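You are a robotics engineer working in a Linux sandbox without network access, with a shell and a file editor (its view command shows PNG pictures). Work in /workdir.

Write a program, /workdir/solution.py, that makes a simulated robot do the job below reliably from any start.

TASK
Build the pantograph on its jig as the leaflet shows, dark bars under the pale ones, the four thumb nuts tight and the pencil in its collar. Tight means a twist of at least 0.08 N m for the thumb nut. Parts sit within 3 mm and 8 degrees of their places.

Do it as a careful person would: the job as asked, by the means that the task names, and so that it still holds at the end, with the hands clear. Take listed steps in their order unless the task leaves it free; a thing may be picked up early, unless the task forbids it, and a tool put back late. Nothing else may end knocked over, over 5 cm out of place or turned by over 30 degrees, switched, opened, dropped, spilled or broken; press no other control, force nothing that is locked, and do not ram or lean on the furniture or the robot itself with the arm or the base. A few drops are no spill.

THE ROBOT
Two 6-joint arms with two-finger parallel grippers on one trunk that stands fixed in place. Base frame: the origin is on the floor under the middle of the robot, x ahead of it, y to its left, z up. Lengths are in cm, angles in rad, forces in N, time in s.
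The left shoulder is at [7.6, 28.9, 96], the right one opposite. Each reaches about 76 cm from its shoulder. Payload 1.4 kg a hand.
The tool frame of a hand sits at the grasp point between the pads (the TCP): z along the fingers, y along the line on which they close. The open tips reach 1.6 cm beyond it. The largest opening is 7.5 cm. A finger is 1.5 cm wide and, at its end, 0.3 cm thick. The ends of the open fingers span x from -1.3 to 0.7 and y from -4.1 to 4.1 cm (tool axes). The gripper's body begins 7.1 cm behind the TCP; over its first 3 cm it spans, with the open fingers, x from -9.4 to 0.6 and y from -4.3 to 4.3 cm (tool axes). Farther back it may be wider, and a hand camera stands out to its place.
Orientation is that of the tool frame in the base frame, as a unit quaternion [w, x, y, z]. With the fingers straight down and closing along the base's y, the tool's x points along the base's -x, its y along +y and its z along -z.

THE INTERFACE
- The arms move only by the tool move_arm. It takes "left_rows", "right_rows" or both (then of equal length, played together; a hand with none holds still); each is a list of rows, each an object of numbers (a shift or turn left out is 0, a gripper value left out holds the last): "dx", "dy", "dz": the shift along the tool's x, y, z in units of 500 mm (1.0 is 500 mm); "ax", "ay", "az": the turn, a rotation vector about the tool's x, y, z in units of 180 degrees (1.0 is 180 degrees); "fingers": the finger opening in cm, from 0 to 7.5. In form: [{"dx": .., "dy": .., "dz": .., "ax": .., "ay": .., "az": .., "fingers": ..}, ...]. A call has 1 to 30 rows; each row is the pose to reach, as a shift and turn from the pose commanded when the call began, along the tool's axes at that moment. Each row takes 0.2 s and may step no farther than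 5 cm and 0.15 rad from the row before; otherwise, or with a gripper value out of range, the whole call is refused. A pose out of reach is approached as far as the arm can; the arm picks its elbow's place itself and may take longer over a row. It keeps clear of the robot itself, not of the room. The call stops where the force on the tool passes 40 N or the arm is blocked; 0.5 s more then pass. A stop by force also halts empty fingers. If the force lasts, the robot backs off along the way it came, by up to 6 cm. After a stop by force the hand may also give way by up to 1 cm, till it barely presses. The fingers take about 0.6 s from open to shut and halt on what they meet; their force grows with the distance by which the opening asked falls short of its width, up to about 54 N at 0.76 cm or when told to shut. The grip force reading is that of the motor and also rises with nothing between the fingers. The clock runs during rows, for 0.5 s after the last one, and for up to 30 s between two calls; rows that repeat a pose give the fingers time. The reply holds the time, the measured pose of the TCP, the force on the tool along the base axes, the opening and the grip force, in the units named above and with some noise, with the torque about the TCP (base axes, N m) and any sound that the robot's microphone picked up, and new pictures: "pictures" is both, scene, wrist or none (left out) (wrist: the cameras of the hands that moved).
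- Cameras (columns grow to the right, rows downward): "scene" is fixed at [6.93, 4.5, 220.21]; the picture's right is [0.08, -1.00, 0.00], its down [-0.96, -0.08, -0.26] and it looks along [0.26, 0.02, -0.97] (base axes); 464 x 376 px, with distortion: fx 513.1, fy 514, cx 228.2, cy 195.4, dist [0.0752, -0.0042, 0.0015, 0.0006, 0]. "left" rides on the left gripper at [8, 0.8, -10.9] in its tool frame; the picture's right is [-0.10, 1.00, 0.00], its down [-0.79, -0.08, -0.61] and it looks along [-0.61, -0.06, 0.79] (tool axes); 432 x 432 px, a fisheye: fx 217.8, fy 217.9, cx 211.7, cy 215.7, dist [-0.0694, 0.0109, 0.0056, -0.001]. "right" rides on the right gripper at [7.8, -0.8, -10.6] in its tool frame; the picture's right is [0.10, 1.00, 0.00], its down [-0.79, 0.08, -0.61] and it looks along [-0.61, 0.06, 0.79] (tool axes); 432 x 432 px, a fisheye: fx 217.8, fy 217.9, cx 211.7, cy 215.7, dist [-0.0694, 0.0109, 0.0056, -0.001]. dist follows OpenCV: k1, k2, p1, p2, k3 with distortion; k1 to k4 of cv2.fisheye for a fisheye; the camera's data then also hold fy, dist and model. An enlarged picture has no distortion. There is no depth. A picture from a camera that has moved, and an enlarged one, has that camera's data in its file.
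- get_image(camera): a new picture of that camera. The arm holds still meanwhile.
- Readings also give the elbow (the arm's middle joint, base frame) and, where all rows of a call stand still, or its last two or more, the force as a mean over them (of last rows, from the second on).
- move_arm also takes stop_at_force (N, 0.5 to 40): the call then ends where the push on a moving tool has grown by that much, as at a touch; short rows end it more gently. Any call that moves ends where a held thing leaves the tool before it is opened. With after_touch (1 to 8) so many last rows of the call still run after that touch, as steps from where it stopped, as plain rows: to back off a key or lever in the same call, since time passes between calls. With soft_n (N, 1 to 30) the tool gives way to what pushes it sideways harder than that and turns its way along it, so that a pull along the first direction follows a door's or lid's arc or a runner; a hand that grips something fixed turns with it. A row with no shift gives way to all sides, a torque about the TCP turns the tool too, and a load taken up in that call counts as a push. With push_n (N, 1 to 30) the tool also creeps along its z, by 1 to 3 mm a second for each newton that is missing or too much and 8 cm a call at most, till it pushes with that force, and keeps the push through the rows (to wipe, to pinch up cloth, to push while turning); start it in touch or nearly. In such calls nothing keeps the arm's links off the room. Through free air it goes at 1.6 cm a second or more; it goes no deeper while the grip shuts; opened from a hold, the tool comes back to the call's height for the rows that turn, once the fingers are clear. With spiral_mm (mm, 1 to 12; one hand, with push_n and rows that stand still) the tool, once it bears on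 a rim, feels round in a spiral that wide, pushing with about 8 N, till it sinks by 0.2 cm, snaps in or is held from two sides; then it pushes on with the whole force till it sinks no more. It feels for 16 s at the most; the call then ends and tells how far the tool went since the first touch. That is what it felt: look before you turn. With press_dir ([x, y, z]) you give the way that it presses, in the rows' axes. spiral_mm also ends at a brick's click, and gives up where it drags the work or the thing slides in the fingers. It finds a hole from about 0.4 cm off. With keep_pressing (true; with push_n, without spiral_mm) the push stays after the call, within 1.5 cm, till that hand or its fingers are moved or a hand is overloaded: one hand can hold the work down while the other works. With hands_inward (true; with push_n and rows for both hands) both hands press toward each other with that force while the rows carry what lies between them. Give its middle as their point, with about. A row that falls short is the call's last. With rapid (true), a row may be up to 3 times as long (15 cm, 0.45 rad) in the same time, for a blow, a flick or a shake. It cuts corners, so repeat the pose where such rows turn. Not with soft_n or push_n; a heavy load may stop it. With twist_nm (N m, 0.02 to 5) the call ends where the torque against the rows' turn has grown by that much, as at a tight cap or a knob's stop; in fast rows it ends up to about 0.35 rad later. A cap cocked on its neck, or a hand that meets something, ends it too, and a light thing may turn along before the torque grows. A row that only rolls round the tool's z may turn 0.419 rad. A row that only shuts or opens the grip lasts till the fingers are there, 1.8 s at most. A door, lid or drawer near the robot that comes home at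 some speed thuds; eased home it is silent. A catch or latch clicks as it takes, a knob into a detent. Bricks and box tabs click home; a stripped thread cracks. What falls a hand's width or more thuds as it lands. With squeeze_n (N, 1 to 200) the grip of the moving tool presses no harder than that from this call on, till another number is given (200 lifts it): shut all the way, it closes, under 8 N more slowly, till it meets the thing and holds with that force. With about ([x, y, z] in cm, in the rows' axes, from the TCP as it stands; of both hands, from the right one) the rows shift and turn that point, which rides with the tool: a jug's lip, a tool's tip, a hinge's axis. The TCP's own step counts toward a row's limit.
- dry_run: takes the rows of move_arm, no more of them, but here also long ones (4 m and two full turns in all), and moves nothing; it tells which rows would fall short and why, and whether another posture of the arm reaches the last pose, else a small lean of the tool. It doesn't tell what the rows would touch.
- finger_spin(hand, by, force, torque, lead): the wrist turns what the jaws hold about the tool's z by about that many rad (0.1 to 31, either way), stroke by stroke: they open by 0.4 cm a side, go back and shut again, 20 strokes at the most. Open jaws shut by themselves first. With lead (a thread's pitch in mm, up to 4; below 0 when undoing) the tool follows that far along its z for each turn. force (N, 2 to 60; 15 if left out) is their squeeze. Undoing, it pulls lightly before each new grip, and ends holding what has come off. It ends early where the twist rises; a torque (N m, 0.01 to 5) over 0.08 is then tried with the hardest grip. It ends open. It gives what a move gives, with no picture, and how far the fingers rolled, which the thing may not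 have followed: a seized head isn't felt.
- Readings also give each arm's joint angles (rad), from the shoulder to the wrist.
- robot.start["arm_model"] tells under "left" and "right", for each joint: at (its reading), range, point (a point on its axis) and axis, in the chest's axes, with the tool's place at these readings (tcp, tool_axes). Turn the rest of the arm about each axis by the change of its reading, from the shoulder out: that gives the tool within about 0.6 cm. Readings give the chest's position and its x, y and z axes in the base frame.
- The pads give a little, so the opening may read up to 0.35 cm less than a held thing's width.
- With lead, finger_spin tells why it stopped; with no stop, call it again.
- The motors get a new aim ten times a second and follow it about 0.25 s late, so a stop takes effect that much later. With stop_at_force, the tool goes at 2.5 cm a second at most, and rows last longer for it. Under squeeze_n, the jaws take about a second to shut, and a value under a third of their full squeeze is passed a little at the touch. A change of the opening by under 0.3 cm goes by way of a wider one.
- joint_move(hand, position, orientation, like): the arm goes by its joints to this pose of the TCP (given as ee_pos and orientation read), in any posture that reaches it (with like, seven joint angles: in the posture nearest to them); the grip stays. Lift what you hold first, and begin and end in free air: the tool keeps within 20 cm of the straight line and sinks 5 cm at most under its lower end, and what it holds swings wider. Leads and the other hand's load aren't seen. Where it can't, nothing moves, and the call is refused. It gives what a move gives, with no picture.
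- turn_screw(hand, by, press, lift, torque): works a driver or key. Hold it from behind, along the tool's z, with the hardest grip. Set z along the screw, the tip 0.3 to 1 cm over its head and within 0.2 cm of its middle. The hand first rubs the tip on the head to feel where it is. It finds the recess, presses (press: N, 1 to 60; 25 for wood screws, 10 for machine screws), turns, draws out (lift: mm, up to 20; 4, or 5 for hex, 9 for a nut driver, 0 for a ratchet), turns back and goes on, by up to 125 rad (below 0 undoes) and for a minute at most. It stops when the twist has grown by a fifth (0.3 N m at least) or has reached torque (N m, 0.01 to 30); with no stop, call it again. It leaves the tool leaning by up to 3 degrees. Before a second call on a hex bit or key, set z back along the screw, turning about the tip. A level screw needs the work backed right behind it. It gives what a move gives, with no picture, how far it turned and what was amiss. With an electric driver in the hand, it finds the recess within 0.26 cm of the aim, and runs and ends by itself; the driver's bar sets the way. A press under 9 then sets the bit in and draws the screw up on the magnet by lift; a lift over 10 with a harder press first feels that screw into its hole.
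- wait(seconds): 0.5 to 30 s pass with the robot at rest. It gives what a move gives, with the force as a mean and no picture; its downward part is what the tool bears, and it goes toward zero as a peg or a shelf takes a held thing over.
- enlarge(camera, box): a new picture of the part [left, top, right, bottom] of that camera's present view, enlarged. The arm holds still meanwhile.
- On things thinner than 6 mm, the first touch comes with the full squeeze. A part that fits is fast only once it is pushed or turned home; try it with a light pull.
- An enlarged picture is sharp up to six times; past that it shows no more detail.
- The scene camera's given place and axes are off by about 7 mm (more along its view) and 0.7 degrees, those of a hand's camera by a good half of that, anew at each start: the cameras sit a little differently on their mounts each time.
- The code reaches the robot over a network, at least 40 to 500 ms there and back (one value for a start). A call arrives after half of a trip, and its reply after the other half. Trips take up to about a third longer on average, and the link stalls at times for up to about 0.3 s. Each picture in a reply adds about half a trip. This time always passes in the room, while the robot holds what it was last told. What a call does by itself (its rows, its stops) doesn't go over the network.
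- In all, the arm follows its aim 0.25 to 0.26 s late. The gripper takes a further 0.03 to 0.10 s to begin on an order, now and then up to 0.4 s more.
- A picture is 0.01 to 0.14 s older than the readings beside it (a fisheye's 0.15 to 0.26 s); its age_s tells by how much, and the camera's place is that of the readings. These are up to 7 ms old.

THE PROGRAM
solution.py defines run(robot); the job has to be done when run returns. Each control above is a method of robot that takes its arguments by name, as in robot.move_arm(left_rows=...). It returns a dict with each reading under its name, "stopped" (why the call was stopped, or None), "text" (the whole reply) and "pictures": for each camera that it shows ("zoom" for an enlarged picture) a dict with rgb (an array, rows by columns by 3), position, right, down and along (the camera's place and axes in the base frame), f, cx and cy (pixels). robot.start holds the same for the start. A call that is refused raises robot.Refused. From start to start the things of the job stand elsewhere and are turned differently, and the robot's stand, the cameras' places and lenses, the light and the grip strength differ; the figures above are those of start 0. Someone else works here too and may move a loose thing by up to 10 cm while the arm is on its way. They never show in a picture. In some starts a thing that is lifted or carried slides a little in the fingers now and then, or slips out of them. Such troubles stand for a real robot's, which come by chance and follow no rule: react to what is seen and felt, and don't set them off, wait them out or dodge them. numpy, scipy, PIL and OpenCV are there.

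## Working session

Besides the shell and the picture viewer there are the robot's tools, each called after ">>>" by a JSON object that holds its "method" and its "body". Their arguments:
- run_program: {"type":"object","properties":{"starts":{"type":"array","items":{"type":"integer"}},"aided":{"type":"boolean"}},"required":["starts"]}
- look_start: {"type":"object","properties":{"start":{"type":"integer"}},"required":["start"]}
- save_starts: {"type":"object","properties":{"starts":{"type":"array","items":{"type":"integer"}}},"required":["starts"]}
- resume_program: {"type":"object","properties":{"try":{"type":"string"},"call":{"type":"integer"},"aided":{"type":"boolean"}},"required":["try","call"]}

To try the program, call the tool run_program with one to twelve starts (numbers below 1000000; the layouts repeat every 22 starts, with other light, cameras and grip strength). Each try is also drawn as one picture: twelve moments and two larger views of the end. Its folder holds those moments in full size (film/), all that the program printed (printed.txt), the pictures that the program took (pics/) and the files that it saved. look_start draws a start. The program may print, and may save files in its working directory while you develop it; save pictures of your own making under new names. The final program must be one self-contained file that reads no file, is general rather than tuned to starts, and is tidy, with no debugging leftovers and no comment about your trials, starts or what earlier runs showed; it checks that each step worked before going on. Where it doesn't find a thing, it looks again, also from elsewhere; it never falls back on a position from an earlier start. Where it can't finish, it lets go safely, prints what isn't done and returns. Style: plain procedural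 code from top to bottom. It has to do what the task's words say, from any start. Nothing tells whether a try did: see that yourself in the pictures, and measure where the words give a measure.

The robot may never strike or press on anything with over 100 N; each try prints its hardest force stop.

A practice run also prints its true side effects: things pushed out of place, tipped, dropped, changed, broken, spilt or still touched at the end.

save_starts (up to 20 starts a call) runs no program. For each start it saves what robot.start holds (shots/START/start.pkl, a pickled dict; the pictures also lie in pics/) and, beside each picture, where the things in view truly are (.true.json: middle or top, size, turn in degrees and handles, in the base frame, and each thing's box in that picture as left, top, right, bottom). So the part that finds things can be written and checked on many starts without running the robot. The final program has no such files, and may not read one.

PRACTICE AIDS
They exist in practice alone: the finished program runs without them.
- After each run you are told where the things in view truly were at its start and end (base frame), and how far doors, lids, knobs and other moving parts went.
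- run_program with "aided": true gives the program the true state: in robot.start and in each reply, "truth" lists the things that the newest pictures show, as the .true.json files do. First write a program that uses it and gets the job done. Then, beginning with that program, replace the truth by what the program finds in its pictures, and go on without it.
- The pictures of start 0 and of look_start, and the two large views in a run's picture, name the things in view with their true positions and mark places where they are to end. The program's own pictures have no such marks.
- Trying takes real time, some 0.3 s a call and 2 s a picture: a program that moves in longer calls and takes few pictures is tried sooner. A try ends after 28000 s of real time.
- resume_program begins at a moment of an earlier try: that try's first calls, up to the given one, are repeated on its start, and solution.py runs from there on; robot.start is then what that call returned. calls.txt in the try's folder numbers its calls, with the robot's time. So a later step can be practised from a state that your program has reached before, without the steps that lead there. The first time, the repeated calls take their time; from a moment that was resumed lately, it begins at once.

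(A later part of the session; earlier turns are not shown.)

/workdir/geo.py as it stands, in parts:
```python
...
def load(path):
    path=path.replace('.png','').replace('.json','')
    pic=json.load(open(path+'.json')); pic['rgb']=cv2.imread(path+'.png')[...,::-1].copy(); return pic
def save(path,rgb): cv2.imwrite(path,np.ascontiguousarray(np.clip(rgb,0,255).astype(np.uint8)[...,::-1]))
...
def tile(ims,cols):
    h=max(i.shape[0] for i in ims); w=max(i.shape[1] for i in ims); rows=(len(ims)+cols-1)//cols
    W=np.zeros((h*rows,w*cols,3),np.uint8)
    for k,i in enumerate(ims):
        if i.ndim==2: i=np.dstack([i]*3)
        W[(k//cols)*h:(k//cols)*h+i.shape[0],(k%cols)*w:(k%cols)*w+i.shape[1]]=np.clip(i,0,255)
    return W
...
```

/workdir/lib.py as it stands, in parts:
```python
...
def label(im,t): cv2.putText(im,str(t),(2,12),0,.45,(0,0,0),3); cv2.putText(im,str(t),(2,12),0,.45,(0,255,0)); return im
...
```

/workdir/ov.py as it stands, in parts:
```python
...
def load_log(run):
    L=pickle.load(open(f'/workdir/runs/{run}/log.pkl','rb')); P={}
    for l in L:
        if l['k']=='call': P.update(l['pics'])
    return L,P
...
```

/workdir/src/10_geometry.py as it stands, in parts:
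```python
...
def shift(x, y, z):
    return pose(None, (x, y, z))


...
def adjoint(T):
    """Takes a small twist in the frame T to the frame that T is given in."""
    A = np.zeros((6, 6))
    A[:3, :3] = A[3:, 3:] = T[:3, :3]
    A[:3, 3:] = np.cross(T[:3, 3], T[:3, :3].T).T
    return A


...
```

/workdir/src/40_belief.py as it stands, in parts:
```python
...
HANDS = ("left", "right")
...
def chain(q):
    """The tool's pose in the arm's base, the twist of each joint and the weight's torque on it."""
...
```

```bash
cd /workdir; cat src/60_plan.py
```

```text
# ---------------------------------------------------------------- planning

GRID, CORNER, CELLS = 0.25, np.array([0.0, -90.0]), (400, 760)    # a map of the table, seen from above
WIDTHS = {"post": 1.6, "nut": 2.2, "pencil": 0.75, **dict.fromkeys(BARS, 2.0)}
TILTS = np.radians([0, 8, 16, 22, 28, 33, 38, 42, 46, -15])


def map_cells(points):
    return tuple(np.clip(np.round((points[..., :2] - CORNER) / GRID), 0, np.subtract(CELLS, 1)).astype(int).T)


def relief(without, margin, farthest=0.0):
    """The heights of all that stands about, widened by a margin; the leaflet is a slope behind the work."""
    bodies = [apply(where(name), body["corners"]) for name, thing in things.items()
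              if thing["kind"] in SHAPES and name not in without and thing["carrier"] not in arms
              for body in SHAPES[thing["kind"]]["solids"]]
    heights = np.full(CELLS, TABLE, np.float32)
    for corners in sorted(bodies, key=lambda corners: corners[:, 2].max()):
        cv2.fillConvexPoly(heights, cv2.convexHull(np.array(map_cells(corners), np.int32).T[:, ::-1]), corners[:, 2].max())
    heights = cv2.dilate(heights, cv2.getStructuringElement(cv2.MORPH_ELLIPSE, (2 * round(margin / GRID) + 1,) * 2))
    foot = max(where("jig")[0, 3] + 15, farthest + 2.5)
    return np.maximum(heights, TABLE + 2.5 * (CORNER[0] + GRID * np.arange(CELLS[0]) - foot)[:, None])


@functools.cache
def hand_points(opening):
    """Points on the fingers, and a little outside the gripper's body and its camera."""
    points = [(x, side * (opening / 2 + y), z) for side in (-1, 1) for z in np.arange(1.55, -6.5, -0.5)
              for x in np.linspace(0.55 + 0.1 * (1.55 - z), -0.75 - 1.15 * (1.55 - z), int(7 - 2 * z))
              for y in (0, 0.25 + 0.3 * (1.55 - z))]
    points += box(np.arange(-10, 1.6, 0.7), np.arange(-5.25, 5.3, 0.7), [-5.8])
    points += box(np.arange(1.5, 7, 0.7), np.arange(-2.1, 2.2, 0.7), [-9.5])
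    points += box(np.arange(7, 10.6, 0.7), np.arange(-2.1, 2.2, 0.7), [-9.8, -13])
    points = np.array(points + box([-12, -4], [-4, 4], [-14, -22]))
    return points[points[:, 0] + points[:, 2] < np.where(points[:, 2] < -9, -0.6, 9)]


def headroom(points, heights):
    return (points[:, 2] - heights[map_cells(points)]).min()


def pinch(tip, yaw, tilt):
    """The tool's pose with the fingertips at a place, leaning back by tilt from straight down."""
    x = -0.1 + 0.65 * np.clip(tilt / 0.7, -1, 1)
    lowest = ((0.55 if tilt > 0 else -0.75) - x) * np.sin(tilt)
    return upright(np.add(tip, [0, 0, lowest]), yaw) @ pose(rotation([0, np.pi - tilt, 0])) @ shift(-x, 0, -1.6)


def backed(hand, T, height, back=None):
    """A pose raised, and drawn a little toward the arm's base."""
    away = T[:2, 3] - arms[hand]["base"][:2, 3]
    back = height * np.clip((norm(away) - 35) / 80, 0, 0.3) if back is None else back
    return shift(*(-back * unit(away)), height) @ T


def turns_of(kind):
    """The turns that leave a part looking the same."""
    count = {"post": 4, "nut": 24, "pencil": 24, "long pale bar": 1}.get(kind, 2)
    return [upright((0, 0, 0), 2 * np.pi * k / count) for k in range(count)]


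def grips_of(kind):
    """Poses of the tool in a part's frame, each with a cost."""
    if kind in BARS:
        places = (0, -2.5, 2.5) if "short" in kind else (-8.4, -5.6, -2.8, 2.8, 5.6, 8.4)
        return [(pinch((x, 0, 0.06), yaw, tilt), 3 * tilt ** 2 + 0.02 * x * x)
                for x in places for yaw in ((0, np.pi) if kind == "long pale bar" else (0,)) for tilt in TILTS]
    height = {"post": 1.25, "nut": 0.35, "pencil": 6.0}[kind]
    tilts = np.r_[TILTS, np.radians([52, 58])] if kind == "pencil" else TILTS
    return [(pinch((0, 0, height), 0, tilt), 3 * tilt ** 2) for tilt in tilts]


def stance_cost(hand, T, opening, maps):
    """How awkward a pose of the tool is; endless if it is out of reach or the hand would hit something."""
    if norm(T[:2, 3] - arms[hand]["base"][:2, 3]) > 76:
        return np.inf
    q = joints_for(hand, T)
    if leeway(q) < 0:
        return np.inf
    spare = min(leeway(q), leeway(joints_for(hand, backed(hand, T, 8))))
    points = apply(T, hand_points(opening))
    if spare < 0 or headroom(points, maps[0]) < -0.05:
        return np.inf
    return (0.4 * q[5] ** 2 + 1.5 * (q[4] - np.pi / 2) ** 2 + 20 * max(0.3 - spare, 0) ** 2
            + 1.5 * (headroom(points, maps[1]) < -0.05))


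def surroundings(name, T):
    return [relief([name], margin, T[0, 3]) for margin in (0.25, 1.0)]


def best_stance(hand, kind, T, grip, maps):
    """The cost of holding a part in a pose with a grip, and the turn of the part that suits best."""
    return min(((stance_cost(hand, T @ turn @ grip, WIDTHS[kind] + 1.4, maps), turn) for turn in turns_of(kind)),
               key=lambda option: option[0])


def stances(name, T, maps):
    """For each hand and grip, how a part in a pose is best held."""
    kind = things[name]["kind"]
    return [best_stance(hand, kind, T, grip, maps) for hand in HANDS for grip, _ in grips_of(kind)]


def carry_plan(name, at_start, at_end, goal):
    """The cheapest way to take a part with one hand from one of its stances to the other."""
    options = itertools.product(HANDS, grips_of(things[name]["kind"]))
    return min((dict(cost=cost + a + b, hand=hand, grip=first @ grip, goal=goal @ second @ inv(first))
                for (hand, (grip, cost)), (a, first), (b, second) in zip(options, at_start, at_end)),
               key=lambda plan: plan["cost"])


def resting_places(name):
    """Poses in which a part can be laid on the bare table or board, the handiest for both arms first."""
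    kind, heights = things[name]["kind"], relief([name], 1.5)
    bare = cv2.erode(cell["bare"], np.ones((9, 9))) > 0
    outline = SHAPES[kind]["edges"][::5, :3]
    to_jig, places = inv(where("jig")), []
    yaws = np.radians(np.arange(0, 360 / len(turns_of(kind)), 15))
    for x, y, yaw in itertools.product(np.arange(20, 52), np.arange(-36, 37, 2), yaws):
        points = apply(upright((x, y, 0), yaw), outline)
        under = map_cells(points)
        on_board = (abs(apply(to_jig, points)[:, :2]) < [17, 10]).all()
        sockets = apply(inv(to_jig), [[*POINTS[socket], 0] for socket in SOCKETS])
        if on_board and norm(sockets[:, None, :2] - points[:, :2], axis=2).min() < 2.5:
            continue
        level = TABLE + BOARD * on_board
        if heights[under].max() < level + 0.1 and (on_board or bare[under].all()):
            places.append((np.hypot(x - 6, abs(y) + 30) + 6 * abs(np.cos(yaw)) * (kind in BARS), upright((x, y, level), yaw)))
    return [T for _, T in sorted(places, key=lambda place: place[0])]


def plan_move(name, goal):
    """How to bring a part to its goal or, if no hand can do that alone, to a place on the way."""
    at_start = stances(name, where(name), surroundings(name, where(name)))
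    at_goal = stances(name, goal, surroundings(name, goal))
    best = dict(carry_plan(name, at_start, at_goal, goal), final=True)
    if best["cost"] < 7 or not np.isfinite(min(cost for cost, _ in at_start)):
        return best
    maps, tried = surroundings(name, pose()), []
    for T in resting_places(name):
        if any(norm(difference(T, other) * [1, 1, 1, 8, 8, 8]) < 3 for other in tried):
            continue
        tried.append(T)
        between = stances(name, T, maps)
        first = carry_plan(name, at_start, between, T)
        first["cost"] += carry_plan(name, between, at_goal, goal)["cost"] + 2
        if first["cost"] < best["cost"]:
            best = dict(first, final=False)
        if len(tried) >= (10 if np.isfinite(best["cost"]) else 60):
            break
    return best


def travel(hand, T, fingers=None):
    """Takes the tool to a pose in free air, no higher over the things between than is safe."""
    arm, start = arms[hand], where(hand)
    points = hand_points(4.0)
    if arm["holds"]:
        points = np.r_[points, apply(where(arm["holds"], hand), shape_of(arm["holds"])["edges"][::3, :3])]
    heights = relief([], 2.0, max(apply(U, points[points[:, 2] > 0])[:, 0].max() for U in (start, T)))
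    routes = []
    for rise, back in itertools.product((0, 2, 4, 7, 10, 14), (0, 2, 6, 12)):
        top = max(start[2, 3], T[2, 3]) + rise
        vias = [backed(hand, U, top - U[2, 3], back * (norm(U[:2, 3] - arm["base"][:2, 3]) > 30 + back)) for U in (start, T)]
        a, b = (joints_for(hand, via) for via in vias)
        swing = list(np.linspace(a, b, 2 + int(abs(b - a).max() / 0.08)))
        room = min(headroom(apply(tool_at(hand, q, np.zeros(6)), points), heights) for q in swing)
        cost = rise + 0.5 * back + 100 * max(1.5 - room, 0) + 1e4 * max(-min(leeway(a), leeway(b)), 0)
        routes.append((cost, vias, swing))
    _, vias, swing = min(routes, key=lambda route: route[0])
    path = [arm["joints"]]
    for q in straight(hand, start, vias[0], 3) + swing[1:-1] + straight(hand, vias[1], vias[1], 3) + straight(hand, vias[1], T, 3):
        if abs(q - path[-1]).max() > 0.01:
            path.append(q)
    follow(hand, path + [joints_for(hand, T)] * (len(path) == 1), fingers, picture=True)


def park(hand):
    """Moves a hand up and out to its own side."""
    side = 1 if hand == "left" else -1
    T = pinch(arms[hand]["base"][:3, 3] + [18, 10 * side, -2], 0.4 * side, 0)
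    if norm(difference(T, where(hand))[:3]) > 3:
        travel(hand, T)


def other(hand):
    return HANDS[1 - HANDS.index(hand)]
```

```bash
cd /workdir; cat src/70_work.py src/90_run.py; cat dev_tail.py mk.sh sy.sh
```

```text
# ---------------------------------------------------------------- picking and placing

def middle_of(name):
    return (0, 0, {"post": 2.2, "nut": 0.8, "pencil": 5.0}.get(things[name]["kind"], BAR))


def look_at(hand, name):
    """Observes a part from where the hand is. Gives the share of its edges that were met."""
    kind = things[name]["kind"]
    if kind in BARS:
        near = np.clip(where(hand, name)[0, 3], -PITCH, PITCH) * (len(BARS[kind]) > 2)
        return observe(hand, name, [picture(hand)] + close_up(hand, apply(where(name), (near, 0, BAR)), 8))
    return inspect(hand, name, middle_of(name), {"post": 3.0, "nut": 2.4, "pencil": 5.5}[kind])


def look_at_jig(hand, point=None):
    pics = [] if point is None else close_up(hand, apply(where("jig"), [*POINTS[point], BOARD]), 3.5)
    return observe(hand, "jig", [picture(hand)] + pics)


def pick(hand, name, grip):
    kind = things[name]["kind"]
    park(other(hand))
    top = {"post": 3.6, "pencil": 3.0}.get(kind, 2.2)
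    travel(hand, backed(hand, where(name) @ grip, 8), WIDTHS[kind] + 1.6)
    look_at_jig(hand)
    look_at(hand, name)
    glide(hand, raised(where(name) @ grip, top))
    look_at(hand, name)
    glide(hand, raised(where(name) @ grip, 0.1), step=0.7)
    look_at(hand, name)
    home_in(hand, where(name) @ grip, (0, 0, 1.2), (0.15, 0.15, 0.12, 2, 2, 3), tries=4)
    set_fingers(hand, 0, 2, squeeze_n=200)
    hand_over(name, hand, spread(0.15, 0.2, 0.04, 1.5, 1, 2))
    arms[hand]["holds"] = name
    glide(hand, raised(where(hand), 5 if kind == "pencil" else 3), step=1.0)
    look_at(hand, name)


def lower_by_shoulder(hand, depth):
    _, J = miss(hand, where(hand), (0, 0, 1))
    q = arms[hand]["joints"]
    follow(hand, list(np.linspace(q, q - np.eye(6)[1] * depth / J[2, 1], 4)), touching=True)


def let_go(hand, name, carrier, T):
    set_fingers(hand, WIDTHS[things[name]["kind"]] + 1.4)
    hand_over(name, carrier, spread(0.08, 0.08, 0.05, 1, 1, 1.5), T)
    arms[hand]["holds"] = None
    glide(hand, raised(where(hand), 2), backed(hand, where(hand), 5), picture=True)
    look_at_jig(hand)
    return look_at(hand, name)


def lay_down(hand, name, goal):
    travel(hand, backed(hand, goal @ where(hand, name), 4))
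    look_at_jig(hand)
    look_at(hand, name)
    glide(hand, raised(goal @ where(hand, name), 1.0))
    glide(hand, raised(goal @ where(hand, name), -0.3), step=0.4, touching=True)
    let_go(hand, name, None, upright([*where(name)[:2, 3], goal[2, 3]], yaw_of(where(name))))


def stud_top(point):
    return apply(where(cell["posts"][point]), (0, 0, STUD))


def entry(name, points, seat):
    """The pose of a part where it just begins to go into its seat (a pose on the jig), or over its studs."""
    kind, T = things[name]["kind"], where("jig") @ seat
    if kind == "post":
        return raised(T, BOARD - SOCKET_FLOOR - 0.1)
    if kind == "pencil":
        return pose(T[:3, :3], apply(where("long pale bar"), (PITCH, 0, 1.5)))
    tops = np.array([stud_top(point) for point in points if point in SOCKETS])
    places = apply(where("jig"), [[*POINTS[point], 0] for point in points if point in SOCKETS])
    a, b = tops[-1] - tops[0], places[-1] - places[0]
    turn = np.arctan2(np.cross(b, a)[2], a @ b)
    return upright(tops.mean(0) - [0, 0, 0.05], turn) @ shift(*-places.mean(0)[:2], -T[2, 3]) @ T


def insert(hand, name, points, seat):
    kind = things[name]["kind"]
    tolerance = {"post": (0.07, 0.07, 0.15, 1.5, 1.5, 2), "nut": (0.05, 0.05, 0.15, 1.5, 1.5, 20),
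                 "pencil": (0.1, 0.1, 0.2, 1, 1, 20)}.get(kind, (0.05, 0.05, 0.15, 1.0, 1.0, 0.45))
    studs = [point for point in points if point in SOCKETS]
    point = np.r_[apply(inv(seat), [*np.mean([POINTS[p] for p in studs or points], 0), 0])[:2], 0]
    above = 0.9 if kind == "pencil" else 0.35

    def goal():
        return entry(name, points, seat) @ where(hand, name)

    def look(closely):
        look_at_jig(hand, points[0] if kind == "post" else None)
        if closely:
            for target in ["long pale bar"] if kind == "pencil" else [] if kind == "post" else [cell["posts"][p] for p in studs]:
                look_at(hand, target)
            look_at(hand, name)

    travel(hand, backed(hand, goal(), 3.5))
    look(True)
    glide(hand, raised(goal(), above + 1.0))
    glide(hand, raised(goal(), above + 0.1), step=0.5, picture=True)
    look(True)
    for _ in range(3):
        before = arms[hand]["aim"]
        home_in(hand, goal(), apply(where(name, hand), point), tolerance, above, 5)
        if before is arms[hand]["aim"]:
            break
        look(False)
    gap = apply(where(name), point)[2] - entry(name, points, seat)[2, 3]
    lower_by_shoulder(hand, gap + 0.25)
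    depth = entry(name, points, seat)[2, 3] - (where("jig") @ seat)[2, 3]
    say('lowered', difference(where(name), entry(name, points, seat)), state(hand))
    glide(hand, raised(goal(), -depth - 0.4), step=0.3, touching=True, picture=True)
    look_at_jig(hand)
    say('seated', name, difference(where(name), where("jig") @ seat), state(hand), truth_near(kind, where(name)[:3, 3]))


# ---------------------------------------------------------------- the nuts

def stroke_plan(name, post):
    """The hand, its tilt and the first and last yaw of the longest stroke that it can turn a nut by."""
    place = where(name)[:3, 3]
    maps = [relief([name, post], 0.5)] * 2
    strokes = []
    for hand, tilt in itertools.product(HANDS, TILTS):
        away = place[:2] - arms[hand]["base"][:2, 3]
        yaws = np.arctan2(away[1], away[0]) + np.radians(np.arange(120, -121, -4))
        poses = [pinch([*place[:2], TABLE + 5.15], yaw, tilt) for yaw in yaws]
        free = [np.isfinite(stance_cost(hand, T, 4.4, maps)) and leeway(joints_for(hand, T) - [0, 0, 0.05, 0, 0, 0]) > 0.05
                for T in poses]
        for usable, run in itertools.groupby(zip(free, yaws), lambda pair: pair[0]):
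            run = [yaw for _, yaw in run]
            if usable:
                strokes.append(((run[0] - run[-1]) * (1 - 0.8 * abs(tilt)), hand, tilt, run[0], run[-1]))
    return max(strokes)[1:]


def screw(name, point):
    post = cell["posts"][point]
    hand, tilt, first, last = stroke_plan(name, post)
    say('strokes', hand, np.degrees([tilt, first, last]))
    park(other(hand))

    def at(yaw, height=0.0):
        return pinch(where(name)[:3, 3] + [0, 0, 0.35 + height], yaw, tilt)

    travel(hand, backed(hand, at(first), 4), 4.4)
    look_at_jig(hand)
    look_at(hand, name)
    glide(hand, at(first, 1.5), at(first, 0.1), step=0.8)
    count = 2 + int((first - last) / 0.095)
    turned = 0
    while turned < 47:
        look_at_jig(hand)
        look_at(hand, name)
        say('nut', round(turned, 1), where(name, 'jig')[2, 3], truth_near('nut', where(name)[:3, 3]), truth_near('post', where(name)[:3, 3]))
        home_in(hand, at(first), (0, 0, 1.2), (0.2, 0.2, 0.18, 2.5, 2.5, 20), tries=3)
        set_fingers(hand, 0, squeeze_n=12)
        r = glide(hand, *[at(yaw, -0.15 - (first - yaw) / 63) for yaw in np.linspace(first, last, count)[1:]], touching=True, picture=True)
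        say('turned', difference(where(hand), at(last)).round(2), state(hand), r[hand + '_ft_torque'], r[hand + '_finger_force'], truth_near('post', where(name)[:3, 3]), [l for l in r['text'].split('\n') if 'sound' in l])
        turned += first - last
        set_fingers(hand, 4.4)
        hand_over(name, "jig", spread(0.05, 0.05, 0.03, 0.5, 0.5, 0), raised(where(name), -(first - last) / 63))
        glide(hand, *[at(yaw, min(0.3, first - yaw)) for yaw in np.linspace(last, first, count)[1:]], picture=True)
    glide(hand, backed(hand, where(hand), 5))


# ---------------------------------------------------------------- the job

def seat_of(kind, points):
    """A part's place on the jig; for a nut, where it rests on its thread."""
    a, b = POINTS[points[0]], POINTS[points[-1]]
    block = SOCKET_FLOOR + BLOCK
    height = {"post": SOCKET_FLOOR, "nut": 5.4, "pencil": BOARD + 0.5}.get(kind, block + BAR * ("pale" in kind))
    return upright([*(a + b) / 2, height], np.arctan2(*(b - a)[::-1]))


def mount(kind, points):
    seat = seat_of(kind, points)
    for _ in range(3):
        loose = [name for name, thing in things.items() if thing["kind"] == kind and thing["carrier"] is None]
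        plan, name = min(((plan_move(name, where("jig") @ seat), name) for name in loose), key=lambda p: p[0]["cost"])
        hand = plan["hand"]
        say('PLAN', name, points, hand, round(plan['cost'], 1), plan['final'], 'tilt', np.degrees(np.arccos(-plan['grip'][2, 2])).round(), plan['grip'][:3, 3], plan['goal'][:3, 3])
        if not np.isfinite(plan["cost"]):
            return None
        pick(hand, name, plan["grip"])
        if plan["final"]:
            seat = upright(seat[:3, 3], yaw_of(seat) + min((yaw_of(turn) for turn in turns_of(kind)), key=lambda a: abs(wrapped(yaw_of(where("jig") @ seat) + a - yaw_of(plan["goal"])))))
            insert(hand, name, points, seat)
            let_go(hand, name, "jig", where("jig") @ seat)
            say('placed', name, difference(where(name), where("jig") @ seat), truth_near(kind, where(name)[:3, 3]))
            return name
        lay_down(hand, name, plan["goal"])


def calibrate(hand):
    park(other(hand))
    middle = where("jig")[:3, 3]
    away = middle[:2] - arms[hand]["base"][:2, 3]
    for reach, height, yaw, opening in ((-14, 18, 0, 6.0), (-8, 13, 0.7, 3.0), (-12, 12, -0.7, 4.5)):
        place = arms[hand]["base"][:2, 3] + unit(away) * min(norm(away) + reach, 56 + reach)
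        travel(hand, pinch([*place, TABLE + height], np.arctan2(away[1], away[0]) + yaw, 0.2), opening)
        inspect(hand, hand, (0, 0, -1), 2.5 + opening / 2)
        look_at_jig(hand)


def run(robot):
    begin(robot)
    for hand in HANDS:
        side = 1 if hand == "left" else -1
        glide(hand, pinch(arms[hand]["base"][:3, 3] + [18, 10 * side, -2], 0.4 * side, 0), step=4)
    from_truth()
    for hand in HANDS:
        calibrate(hand)
    cell["posts"] = {}
    for point in SOCKETS:
        cell["posts"][point] = mount("post", (point,))
    for kind, points in BARS.items():
        mount(kind, points)
    for point in SOCKETS[::3]:
        screw(mount("nut", (point,)), point)
    mount("pencil", ("ring",))
    for hand in HANDS:
        park(hand)


# ================= DEV ONLY
import pickle, time, traceback, copy
np.set_printoptions(suppress=True, linewidth=220, precision=3)
LOG = []
def say(*a): print(f"[{DEV['n']} {DEV['t']:.0f}s]", *a, file=open('say.txt', 'a'))
DEV = dict(n=0, t=0, truth=[])
class Proxy:
    def __init__(s, r): s._r = r; s.start = r.start; s.Refused = r.Refused
    def __getattr__(s, name):
        def f(**kw):
            r = getattr(s._r, name)(**kw); DEV['n'] += 1; DEV['t'] = r.get('t', DEV['t'])
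            if r.get('truth'): DEV['truth'] = r['truth']
            for k, p in r['pictures'].items():
                p['id'] = f"{DEV['n']}_{k}"
            LOG.append(dict(k='call', n=DEV['n'], name=name, kw={k: (len(v) if 'rows' in k else v) for k, v in kw.items()}, r={k: v for k, v in r.items() if k != 'pictures'},
                            pics={p['id']: dict(p, rgb=cv2.imencode('.jpg', p['rgb'], [1, 97, cv2.IMWRITE_JPEG_SAMPLING_FACTOR, cv2.IMWRITE_JPEG_SAMPLING_FACTOR_444])[1]) for p in r['pictures'].values()}))
            if r.get('stopped'): say('STOPPED', name, r['stopped'])
            return r
        return f
_fit, _observe, _send, _home_in = fit, observe, send, home_in
def fit(pics, frame, group, others, doubt):
    out = _fit(pics, frame, group, others, doubt); DEV['fit'] = (frame, doubt, out); return out
def observe(camera, name, pics, *a, **k):
    C = inv(where(camera + ' camera'))
    scene = {o: (things[o]['kind'], arms[o]['opening'] if o in arms else None, C @ where(o)) for o in things if shape_of(o)}
    DEV['fit'] = None; met = _observe(camera, name, pics, *a, **k)
    if DEV['fit']:
        f, d, (F, after, m) = DEV['fit']; v = untwist(inv(f) @ F); T = where(name)
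        LOG.append(dict(k='obs', n=DEV['n'], name=name, pics=[p.get('id') for p in pics], scene=scene, frame=f, doubt=d, found=F, after=after, met=m, T=T, truth=DEV['truth']))
        say('  obs', camera, name, f'met {m:.2f} d', v[:3].round(2), np.degrees(v[3:]).round(1), f'chi {np.sqrt(v @ inv(d) @ v):.1f} sd', np.sqrt(np.diag(after))[:3].round(3), 'at', T[:3, 3].round(2))
    else: say('  obs', camera, name, 'no picture')
    return met
def send(hand, aims, *a, **k):
    q0, a0 = arms[hand]['joints'], arms[hand]['aim']; r = _send(hand, aims, *a, **k)
    LOG.append(dict(k='send', n=DEV['n'], hand=hand, q0=q0, a0=a0, aims=aims, q=arms[hand]['joints'], T=where(hand), nudge=DEV.get('nudge'))); return r
def home_in(hand, goal, point, *a, **k):
    n = DEV['n']; e0 = miss(hand, goal, point)[0]; DEV['nudge'] = True; out = _home_in(hand, goal, point, *a, **k); DEV['nudge'] = False; e = miss(hand, goal, point)[0]
    say('  home', hand, DEV['n'] - n, 'nudges', f'{out:.1f}', 'from', e0[:3].round(2), 'to', e[:3].round(2), np.degrees(e[3:]).round(1)); return out
def truth_near(word, place):
    c = [t for t in DEV['truth'] if word in t['name']]
    if not c: return None
    t = min(c, key=lambda t: norm(np.array(t['centre']) - place)); return t['centre'][:2], t['foot_top_z'], t['yaw'], t['tilt']
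def state(h): return f"lag {np.degrees(arms[h]['aim'] - arms[h]['joints']).round(1)} F {arms[h]['force']} w {arms[h]['opening']}"
def from_truth():
    KIND = {'pantograph jig': 'jig', 'pivot post': 'post', 'thumb nut': 'nut', 'red pencil stub': 'pencil', 'pencil block': 'block', **{b: b for b in BARS}}
    tr = cell['robot'].get_image(camera='scene')['truth']; j = [t for t in tr if 'jig' in t['name']][0]['centre']
    X, Y = np.meshgrid(CORNER[0] + GRID * np.arange(CELLS[0]), CORNER[1] + GRID * np.arange(CELLS[1]), indexing='ij')
    bare = (X > j[0] - 19.5 + 4 * (abs(j[0] - 46.7) < .1)) & (Y > j[1] - 37) & (Y < j[1] + 48)
    for t in tr:
        if t['name'] == 'bar rest': bare &= ~(abs(apply(inv(upright(t['centre'], np.radians(t['yaw']))), np.dstack([X, Y, X]))[..., :2]) < [9.5, 4.6]).all(2)
    cell['bare'] = bare.astype(np.uint8)
    for t in tr:
        if t['name'] == 'red pencil stub': put('block', 'block', None, upright([*t['centre'][:2], 74]), spread(.3, .3, .01, .05, .05, 2))
        if t['name'] in KIND:
            k = KIND[t['name']]; name = f"{k} {sum(x['kind'] == k for x in things.values())}" if k in ('post', 'nut') else k
            put(name, k, None, upright([*t['centre'][:2], t['foot_top_z'][0]], np.radians(t['yaw'])), spread(.3, .3, .01, .05, .05, 2))
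_run = run
def run(robot):
    t0 = time.time()
    try: _run(Proxy(robot))
    except Exception: say(traceback.format_exc()); print(traceback.format_exc()[-600:])
    finally:
        say('wall', time.time() - t0, 'cpu', time.process_time())
        pickle.dump(LOG, open('log.pkl', 'wb'))
#!/bin/bash
# mk.sh [extra files]: dev build
cd /workdir; cat src/*.py "$@" dev_tail.py > solution.py; python3 -c "import solution"
#!/bin/bash
# sy.sh run from to [pattern]
awk -v a=$2 -v b=$3 '{n=substr($1,2)+0; if(n>=a&&n<=b) print}' /workdir/runs/$1/say.txt | grep -E "${4:-.}" | sed 's/  */ /g; s/\[ /[/g; s/ \]/]/g; s/\b0\././g' | cut -c1-${W:-190}
```

```bash
cd /workdir; cat ov.py ed.py lib.py; ls runs; ls runs/011_start5 | head -20
```

```text
# python3 ov.py run cols scale n1 n2 ... (n or n:name ; prefix r = raw)
from lib import *
import sys
def load_log(run):
    L=pickle.load(open(f'/workdir/runs/{run}/log.pkl','rb')); P={}
    for l in L:
        if l['k']=='call': P.update(l['pics'])
    return L,P
def dec(p): return dict(p,rgb=cv2.imdecode(p['rgb'],1))
def shp(kind,op): return hand_shape(round(op,2)) if kind=='hand' else SHAPES[kind]
def parts(l): return [(shp(*l['scene'][l['name']][:2]),pose())],[(shp(k,o),T) for n,(k,o,T) in l['scene'].items() if n!=l['name']]
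def gam(im): return np.clip(255*(im/255.)**.7,0,255).astype(np.uint8)
if __name__=='__main__':
    cols=int(sys.argv[2]); sc=float(sys.argv[3]); ims=[]; L,P=load_log(sys.argv[1])
    for a in sys.argv[4:]:
        if 'start' in a: L,P=load_log(a); continue
        raw=a[0]=='r'; n,_,nm=a.lstrip('r').partition(':'); n=int(n)
        ls=[l for l in L if l['k']=='obs' and l['n']==n and nm in l['name']]
        if raw or not ls:
            for k in P:
                if k.split('_')[0]==str(n): ims.append(label(cv2.resize(gam(dec(P[k])['rgb']),None,fx=sc,fy=sc,interpolation=cv2.INTER_CUBIC if sc>1 else cv2.INTER_AREA),k))
            continue
        l=ls[-1]; p=dec(P[l['pics'][-1]]); g,o=parts(l); p['rgb']=gam(p['rgb'])
        ims.append(label(overlay(p,l['found'],g,o,sc),f"{n} {l['name']} {l['met']:.2f}"))
    save('/workdir/tmp/a.png',tile(ims,cols))
def sub(path,*pairs):
    s=open(path).read()
    for a,b in zip(pairs[::2],pairs[1::2]):
        assert s.count(a)==1,(s.count(a),a)
        s=s.replace(a,b)
    open(path,'w').write(s)
def fn(path,name,new):
    """replace a top-level function"""
    import re
    s=open(path).read(); m=re.search(r'^def '+name+r'\(.*?(?=^\n\n\S|\Z)',s,re.S|re.M); assert m,name
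    s=s[:m.start()]+(new.strip('\n')+'\n' if new else '')+s[m.end()+(0 if new else 2):]; open(path,'w').write(s)
import glob,os,pickle,json,time
os.environ['OPENBLAS_NUM_THREADS']='1'
from geo import load,save,tile,plot,read,rz
for f in sorted(glob.glob('/workdir/src/*.py')): exec(compile(open(f).read(),f,'exec'))
def overlay(pic,frame,group,others,sc=1.5,im=None,col=(0,255,255)):
    if im is None: im=cv2.resize(pic['rgb'],None,fx=sc,fy=sc,interpolation=cv2.INTER_CUBIC)
    E=visible_edges([pic],frame,group,others)
    for p in project(pic,apply(frame,E[:,:3])): cv2.circle(im,tuple((((p+.5)*sc-.5)*16).astype(int).tolist()),8,col,-1,cv2.LINE_AA,4)
    return im
def label(im,t): cv2.putText(im,str(t),(2,12),0,.45,(0,0,0),3); cv2.putText(im,str(t),(2,12),0,.45,(0,255,0)); return im
def true_pose(t): return upright([*t['centre'][:2],t['foot_top_z'][0]],np.radians(t['yaw']))
002_start1
004_start0
005_start10
005_start32
006_start10
006_start11
006_start18
006_start3
007_start11
007_start9
008_start9
009_start0
009_start1
009_start4
010_start0
011_start0
011_start15
011_start5
011_start7
calls.txt
film
film.png
log.pkl
pics
printed.txt
say.txt
solution.py
```

```bash
cd /workdir; W=230 ./sy.sh 011_start5 0 2000 'PLAN|lowered|seated|placed|STOPPED|strokes'
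```

```text
[19 45s] PLAN post 1 ('apex',) left .2 True tilt 8.0 [-. -.193 2.911] [54.22 26.923 75.2]
[43 88s] lowered [.011 -.051 .055 -.001 .009 .013] lag [-.2 1.5 -.6 .2 -.3 -.3] F [.2 1.3 1.8] w 1.51
[44 91s] seated post 1 [-.051 .029 .13 .001 .001 -.] lag [-.2 -.2 .7 -1.2 -.3 .4] F [1. -.3 2.2] w 1.51 ([54.2, 27.0], [75.2, 79.8], -89.0, 1)
[47 95s] placed post 1 [-.037 .074 .06 .009 .009 -.008] ([54.2, 27.0], [75.2, 79.7], -89.0, 0)
[47 95s] PLAN post 0 ('left',) left .2 True tilt .0 [-.1 . 2.85] [46.252 34.686 75.2]
[68 128s] lowered [.013 .071 .033 .006 .004 -.004] lag [.2 .9 .1 -.3 -.4 -.3] F [-.1 .3 1.6] w 1.49
[69 131s] seated post 0 [-.009 .044 .097 -.002 .002 .001] lag [.1 .9 .7 -1.2 .2 -.4] F [-.4 .4 4.4] w 1.49 ([46.2, 34.8], [75.2, 79.7], 1.0, 0)
[72 135s] placed post 0 [.022 .011 .065 -.018 .005 .045] ([46.2, 34.8], [75.2, 79.7], 1.0, 0)
[72 135s] PLAN post 3 ('right',) left 1.5 True tilt 33.0 [.507 -. 2.891] [46.197 19.099 75.194]
[101 179s] lowered [.018 -.097 -.024 -.001 .005 -.002] lag [-.1 .8 .3 -.3 .2 .3] F [-.1 1.6 3.1] w 1.49
[102 181s] seated post 3 [.071 -.033 .68 -.001 -. -.001] lag [.2 2. 1. -2.7 -.5 .3] F [-4.8 . 11.4] w 1.49 ([46.3, 19.2], [75.8, 80.4], -179.0, 1)
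[105 185s] placed post 3 [-.07 .047 .091 .006 .004 -.] ([46.2, 19.2], [75.2, 79.7], -180.0, 0)
[105 185s] PLAN post 2 ('base',) right 2.9 True tilt 46.0 [. .769 2.757] [38.191 26.937 75.189]
[148 255s] lowered [.235 .216 1.076 .012 -.013 -.021] lag [-.3 2.3 .7 -.7 -.7 -.7] F [.5 .9 6.9] w 1.51
[149 258s] seated post 2 [.263 .205 1.571 .002 -.002 -.02] lag [-.3 3.2 .1 -2.6 -1.5 -1.5] F [-2.5 -4.4 10.1] w 1.51 ([38.6, 26.8], [76.9, 81.7], -179.0, 7)
[152 262s] placed post 2 [-.101 -.041 -.019 . .004 .004] ([37.1, 27.0], [75.1, 79.0], 180.0, 56)
[152 262s] PLAN long dark bar ('anchor', 'left', 'apex') left .6 True tilt 8.0 [2.607 . 1.721] [46.217 34.749 77.597]
[188 320s] lowered [-.059 -.017 -.09 .001 .011 -.002] lag [.2 .7 .3 -.3 -.4 .2] F [-1.8 -.1 .8] w 1.89
[189 323s] seated long dark bar [.071 .002 .008 -.003 .003 -.003] lag [.2 .7 1. -1.4 .1 -.1] F [. -.1 6.3] w 1.89 ([46.2, 34.8], [77.6, 78.2], -44.0, 0)
[192 327s] placed long dark bar [.072 -.008 .014 -.003 .003 -.002] ([46.2, 34.8], [77.6, 78.2], -44.0, 0)
[192 327s] PLAN short dark bar ('base', 'right') left .7 True tilt 16.0 [-.288 . 1.75] [42.114 23.065 77.586]
[220 366s] lowered [-.094 .14 -.13 .004 .014 .006] lag [-. .7 .1 -.2 -.4 .3] F [.3 -.7 .8] w 1.86
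[221 369s] seated short dark bar [-.072 -.004 .083 .003 .003 .009] lag [-.1 1. .8 -1.5 .5 .4] F [.1 .2 4.1] w 1.86 ([42.0, 23.1], [77.6, 78.4], -44.0, 1)
[224 373s] placed short dark bar [.002 .008 .042 .007 .01 .009] ([42.1, 23.1], [77.6, 78.4], -44.0, 1)
[224 373s] PLAN short pale bar ('left', 'base') left .4 True tilt .0 [-.1 . 1.66] [42.135 30.872 78.191]
[253 412s] lowered [-.039 -.06 -.045 -.002 .008 -.001] lag [.1 .8 .3 -.2 -.3 .3] F [-.3 -.8 1.] w 1.89
[254 415s] seated short pale bar [-.098 .006 .198 -.003 . .002] lag [. 1.2 .5 -1.3 -.4 -.3] F [-.4 .7 3.8] w 1.89 ([42.1, 30.8], [78.4, 79.0], 44.0, 1)
[257 419s] placed short pale bar [-.008 .016 .081 -.008 .012 -.003] ([42.2, 30.8], [78.2, 79.0], 44.0, 1)
[257 419s] PLAN long pale bar ('apex', 'right', 'ring') left 3.5 True tilt 8.0 [2.607 . 1.721] [46.107 19.144 78.183]
[282 459s] lowered [-.061 -.022 -.297 .005 .006 .003] lag [.2 .6 .1 -. -.4 -.3] F [.9 -1.7 .3] w 1.89
[283 462s] seated long pale bar [-.006 -.028 .028 -.002 .002 -.004] lag [.2 .9 .7 -1.2 .1 .3] F [2. -.5 4.1] w 1.89 ([46.2, 19.2], [78.2, 80.2], -136.0, 0)
[286 466s] placed long pale bar [-.014 -.049 .006 .002 .005 .] ([46.2, 19.2], [78.2, 80.2], -136.0, 1)
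[286 466s] PLAN nut 0 ('apex',) left .3 True tilt 16.0 [-.278 -.075 2.04] [54.171 26.917 79.391]
[308 503s] lowered [-.069 .017 -.141 .009 .002 -.094] lag [-.2 .6 .2 -.3 .4 .4] F [1.1 1.1 1.] w 1.97
[309 505s] seated nut 0 [-.032 .039 .186 .005 .002 -.007] lag [.1 .9 .9 -1.5 -.1 -.7] F [2.1 -.2 7.2] w 1.97 ([54.2, 27.0], [79.4, 80.8], -32.0, 0)
[312 509s] placed nut 0 [.033 .008 .08 .005 -.011 -.003] ([54.2, 27.0], [79.4, 80.8], -32.0, 0)
[312 509s] strokes left [8. 104.36 -119.64]
[447 907s] PLAN nut 1 ('base',) left .1 True tilt 8.0 [-.05 .187 2.011] [38.097 26.981 79.38]
[481 963s] lowered [-.224 .02 -.339 -.007 .013 -.044] lag [.2 .3 .2 -.2 .3 -.3] F [-.8 -.9 -.1] w 2.0
[482 965s] seated nut 1 [-.374 -.022 -.276 -.003 .011 -.002] lag [-.2 .7 .4 -1.1 -.5 -.6] F [-.7 .3 2.9] w 2.0 ([37.9, 26.9], [78.9, 80.3], 58.0, 1)
[485 968s] placed nut 1 [-.002 . .002 -. . -.] ([37.9, 26.9], [78.9, 80.3], 58.0, 1)
[485 968s] strokes left [. 110.614 -125.386]
[603 1331s] PLAN pencil ('ring',) left 1.6 True tilt 42.0 [.331 .573 7.557] [38.072 11.379 76.461]
[633 1382s] lowered [-.096 .132 -.254 .012 .007 .141] lag [-.1 .5 .2 .3 -.2 .4] F [-.3 .3 .3] w .62
[634 1386s] seated pencil [.205 -.044 -.325 -. -.011 -.002] lag [.2 .5 -.1 .1 .6 .2] F [-.2 -.9 1.6] w .62 ([38.1, 11.6], [76.2, 84.7], 90.0, 0)
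[637 1390s] placed pencil [.052 .067 -.003 .002 .002 .001] ([38.1, 11.6], [76.0, 84.5], 89.0, 0)
```

```bash
cd /workdir; cat > t9.py <<'E'
from ov import *
np.set_printoptions(suppress=True,precision=3,linewidth=200)
for run in ['011_start5','011_start0','011_start15','011_start7']:
    L,P=load_log(run); calls={l['n']:l for l in L if l['k']=='call'}
    for h in HANDS:
        A=[];B=[]
        for l in L:
            if l['k']=='send' and l['hand']==h:
                r=calls[l['n']]['r']
                if r['stopped']: break
                T,tw,_=chain(l['q']); J=adjoint(shift(*-T[:3,3]))@tw; J[:3]/=100
                A.append(l['aims'][-1][0]-l['q']); B.append(-J.T@np.r_[r[h+'_ft_force'],r[h+'_ft_torque']])
        A=np.array(A);B=np.array(B)
        f=[np.polyfit(A[:,k],B[:,k],1) for k in range(6)]
        print(run,h,len(A),'kp',np.array(f)[:,0].round(1),'bias',np.array(f)[:,1],'res',np.array([np.std(B[:,k]-np.polyval(f[k],A[:,k])) for k in range(6)]))
print([t for t in calls[300]['r'].get('truth',[]) if 'nut' in t['name']][:1])
E
python3 t9.py; tail -30 runs/011_start5/printed.txt | cut -c1-400
cat > t10.py <<'E'
from lib import *
ims=[]
for n in range(22):
    s=pickle.load(open(f'shots/{n}/start.pkl','rb')); p=s['pictures']['scene']
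    ims.append(label(cv2.resize(p['rgb'],(310,250),interpolation=cv2.INTER_AREA),n)); print(n,np.round(p['position']),np.round(p['along'],2),p['rgb'].shape,round(p['f']))
save('tmp/a.png',tile(ims,5))
E
python3 t10.py
```

```text
011_start5 left 303 kp [29.   3.5 30.6  8.9  3.1 -0.4] bias [-0.002  0.221  0.254  0.173  0.008  0.004] res [0.234 0.542 0.569 0.448 0.104 0.069]
011_start5 right 36 kp [15.2 69.9 71.1  7.   3.   7.3] bias [-0.06   0.336  0.324 -0.014 -0.035 -0.049] res [0.382 0.933 0.569 0.345 0.161 0.079]
011_start0 left 73 kp [10.2 32.3 30.8  3.3 -2.3  3.8] bias [-0.057  0.049 -0.083 -0.076  0.026 -0.01 ] res [0.194 0.691 0.526 0.441 0.072 0.044]
011_start0 right 337 kp [ 36.8  20.7  29.6 -10.9  -0.1   4.4] bias [ 0.021  0.031  0.18  -0.06   0.     0.001] res [0.28  0.837 0.695 0.547 0.1   0.085]
011_start15 left 348 kp [-0.2 -0.1  0.3  3.   0.2  0. ] bias [-0.073 -0.05  -0.171 -0.21   0.028 -0.01 ] res [0.407 0.639 0.802 0.615 0.164 0.102]
011_start15 right 112 kp [ 8.7 34.2 36.2  5.7  2.1  3.5] bias [-0.06   0.054 -0.006  0.028  0.017 -0.005] res [0.315 0.762 0.618 0.42  0.096 0.049]
011_start7 left 64 kp [ 3.1 11.9 29.4  1.7  0.4  3.1] bias [ 0.007  0.024 -0.188 -0.129 -0.004  0.012] res [0.215 0.589 0.522 0.398 0.088 0.055]
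011_start7 right 153 kp [20.7 43.2 49.7  8.5  6.8  2.1] bias [-0.029  0.307  0.077  0.092 -0.004  0.003] res [0.229 0.618 0.414 0.308 0.106 0.054]
[{'name': 'thumb nut', 'centre': [41.0, -28.0, 74.7], 'size': [2.2, 2.2, 1.4], 'yaw': 68.0, 'tilt': 0, 'foot_top_z': [74.0, 75.4]}]
0 [  7.   4. 220.] [ 0.26  0.02 -0.97] (376, 464, 3) 513
1 [ 31. 111. 152.] [ 0.1  -0.84 -0.53] (376, 464, 3) 513
2 [ 26. -77. 158.] [ 0.26  0.56 -0.79] (376, 464, 3) 360
3 [ 16.  77. 135.] [ 0.21 -0.79 -0.57] (376, 464, 3) 397
4 [  17. -139.  193.] [ 0.19  0.77 -0.61] (376, 464, 3) 513
5 [-23. -34. 152.] [ 0.68  0.41 -0.61] (376, 464, 3) 419
6 [ 33. -67. 162.] [ 0.18  0.64 -0.75] (376, 464, 3) 423
7 [ -8. -68. 185.] [ 0.37  0.48 -0.79] (376, 464, 3) 513
8 [ -6. 116. 171.] [ 0.35 -0.66 -0.67] (376, 464, 3) 513
9 [  5.  -2. 182.] [ 0.35  0.04 -0.93] (376, 464, 3) 489
10 [ 19. -27. 182.] [ 0.26  0.24 -0.94] (376, 464, 3) 408
11 [ 22.  92. 111.] [ 0.29 -0.9  -0.31] (376, 464, 3) 472
12 [  8. -93. 183.] [ 0.3   0.57 -0.77] (376, 464, 3) 504
13 [ 22. -76. 154.] [ 0.24  0.61 -0.75] (376, 464, 3) 401
14 [ 17.  68. 145.] [ 0.33 -0.68 -0.66] (376, 464, 3) 359
15 [-13. -53. 196.] [ 0.43  0.39 -0.82] (376, 464, 3) 508
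16 [ 31.  54. 166.] [ 0.17 -0.59 -0.79] (376, 464, 3) 381
17 [ 17. -60. 170.] [ 0.32  0.47 -0.82] (376, 464, 3) 408
18 [  8. -77. 142.] [ 0.39  0.67 -0.63] (376, 464, 3) 460
19 [  2.  73. 187.] [ 0.3  -0.56 -0.77] (376, 464, 3) 503
20 [  5.  97. 142.] [ 0.38 -0.67 -0.64] (376, 464, 3) 405
21 [  1. -62. 191.] [ 0.27  0.47 -0.84] (376, 464, 3) 513
```

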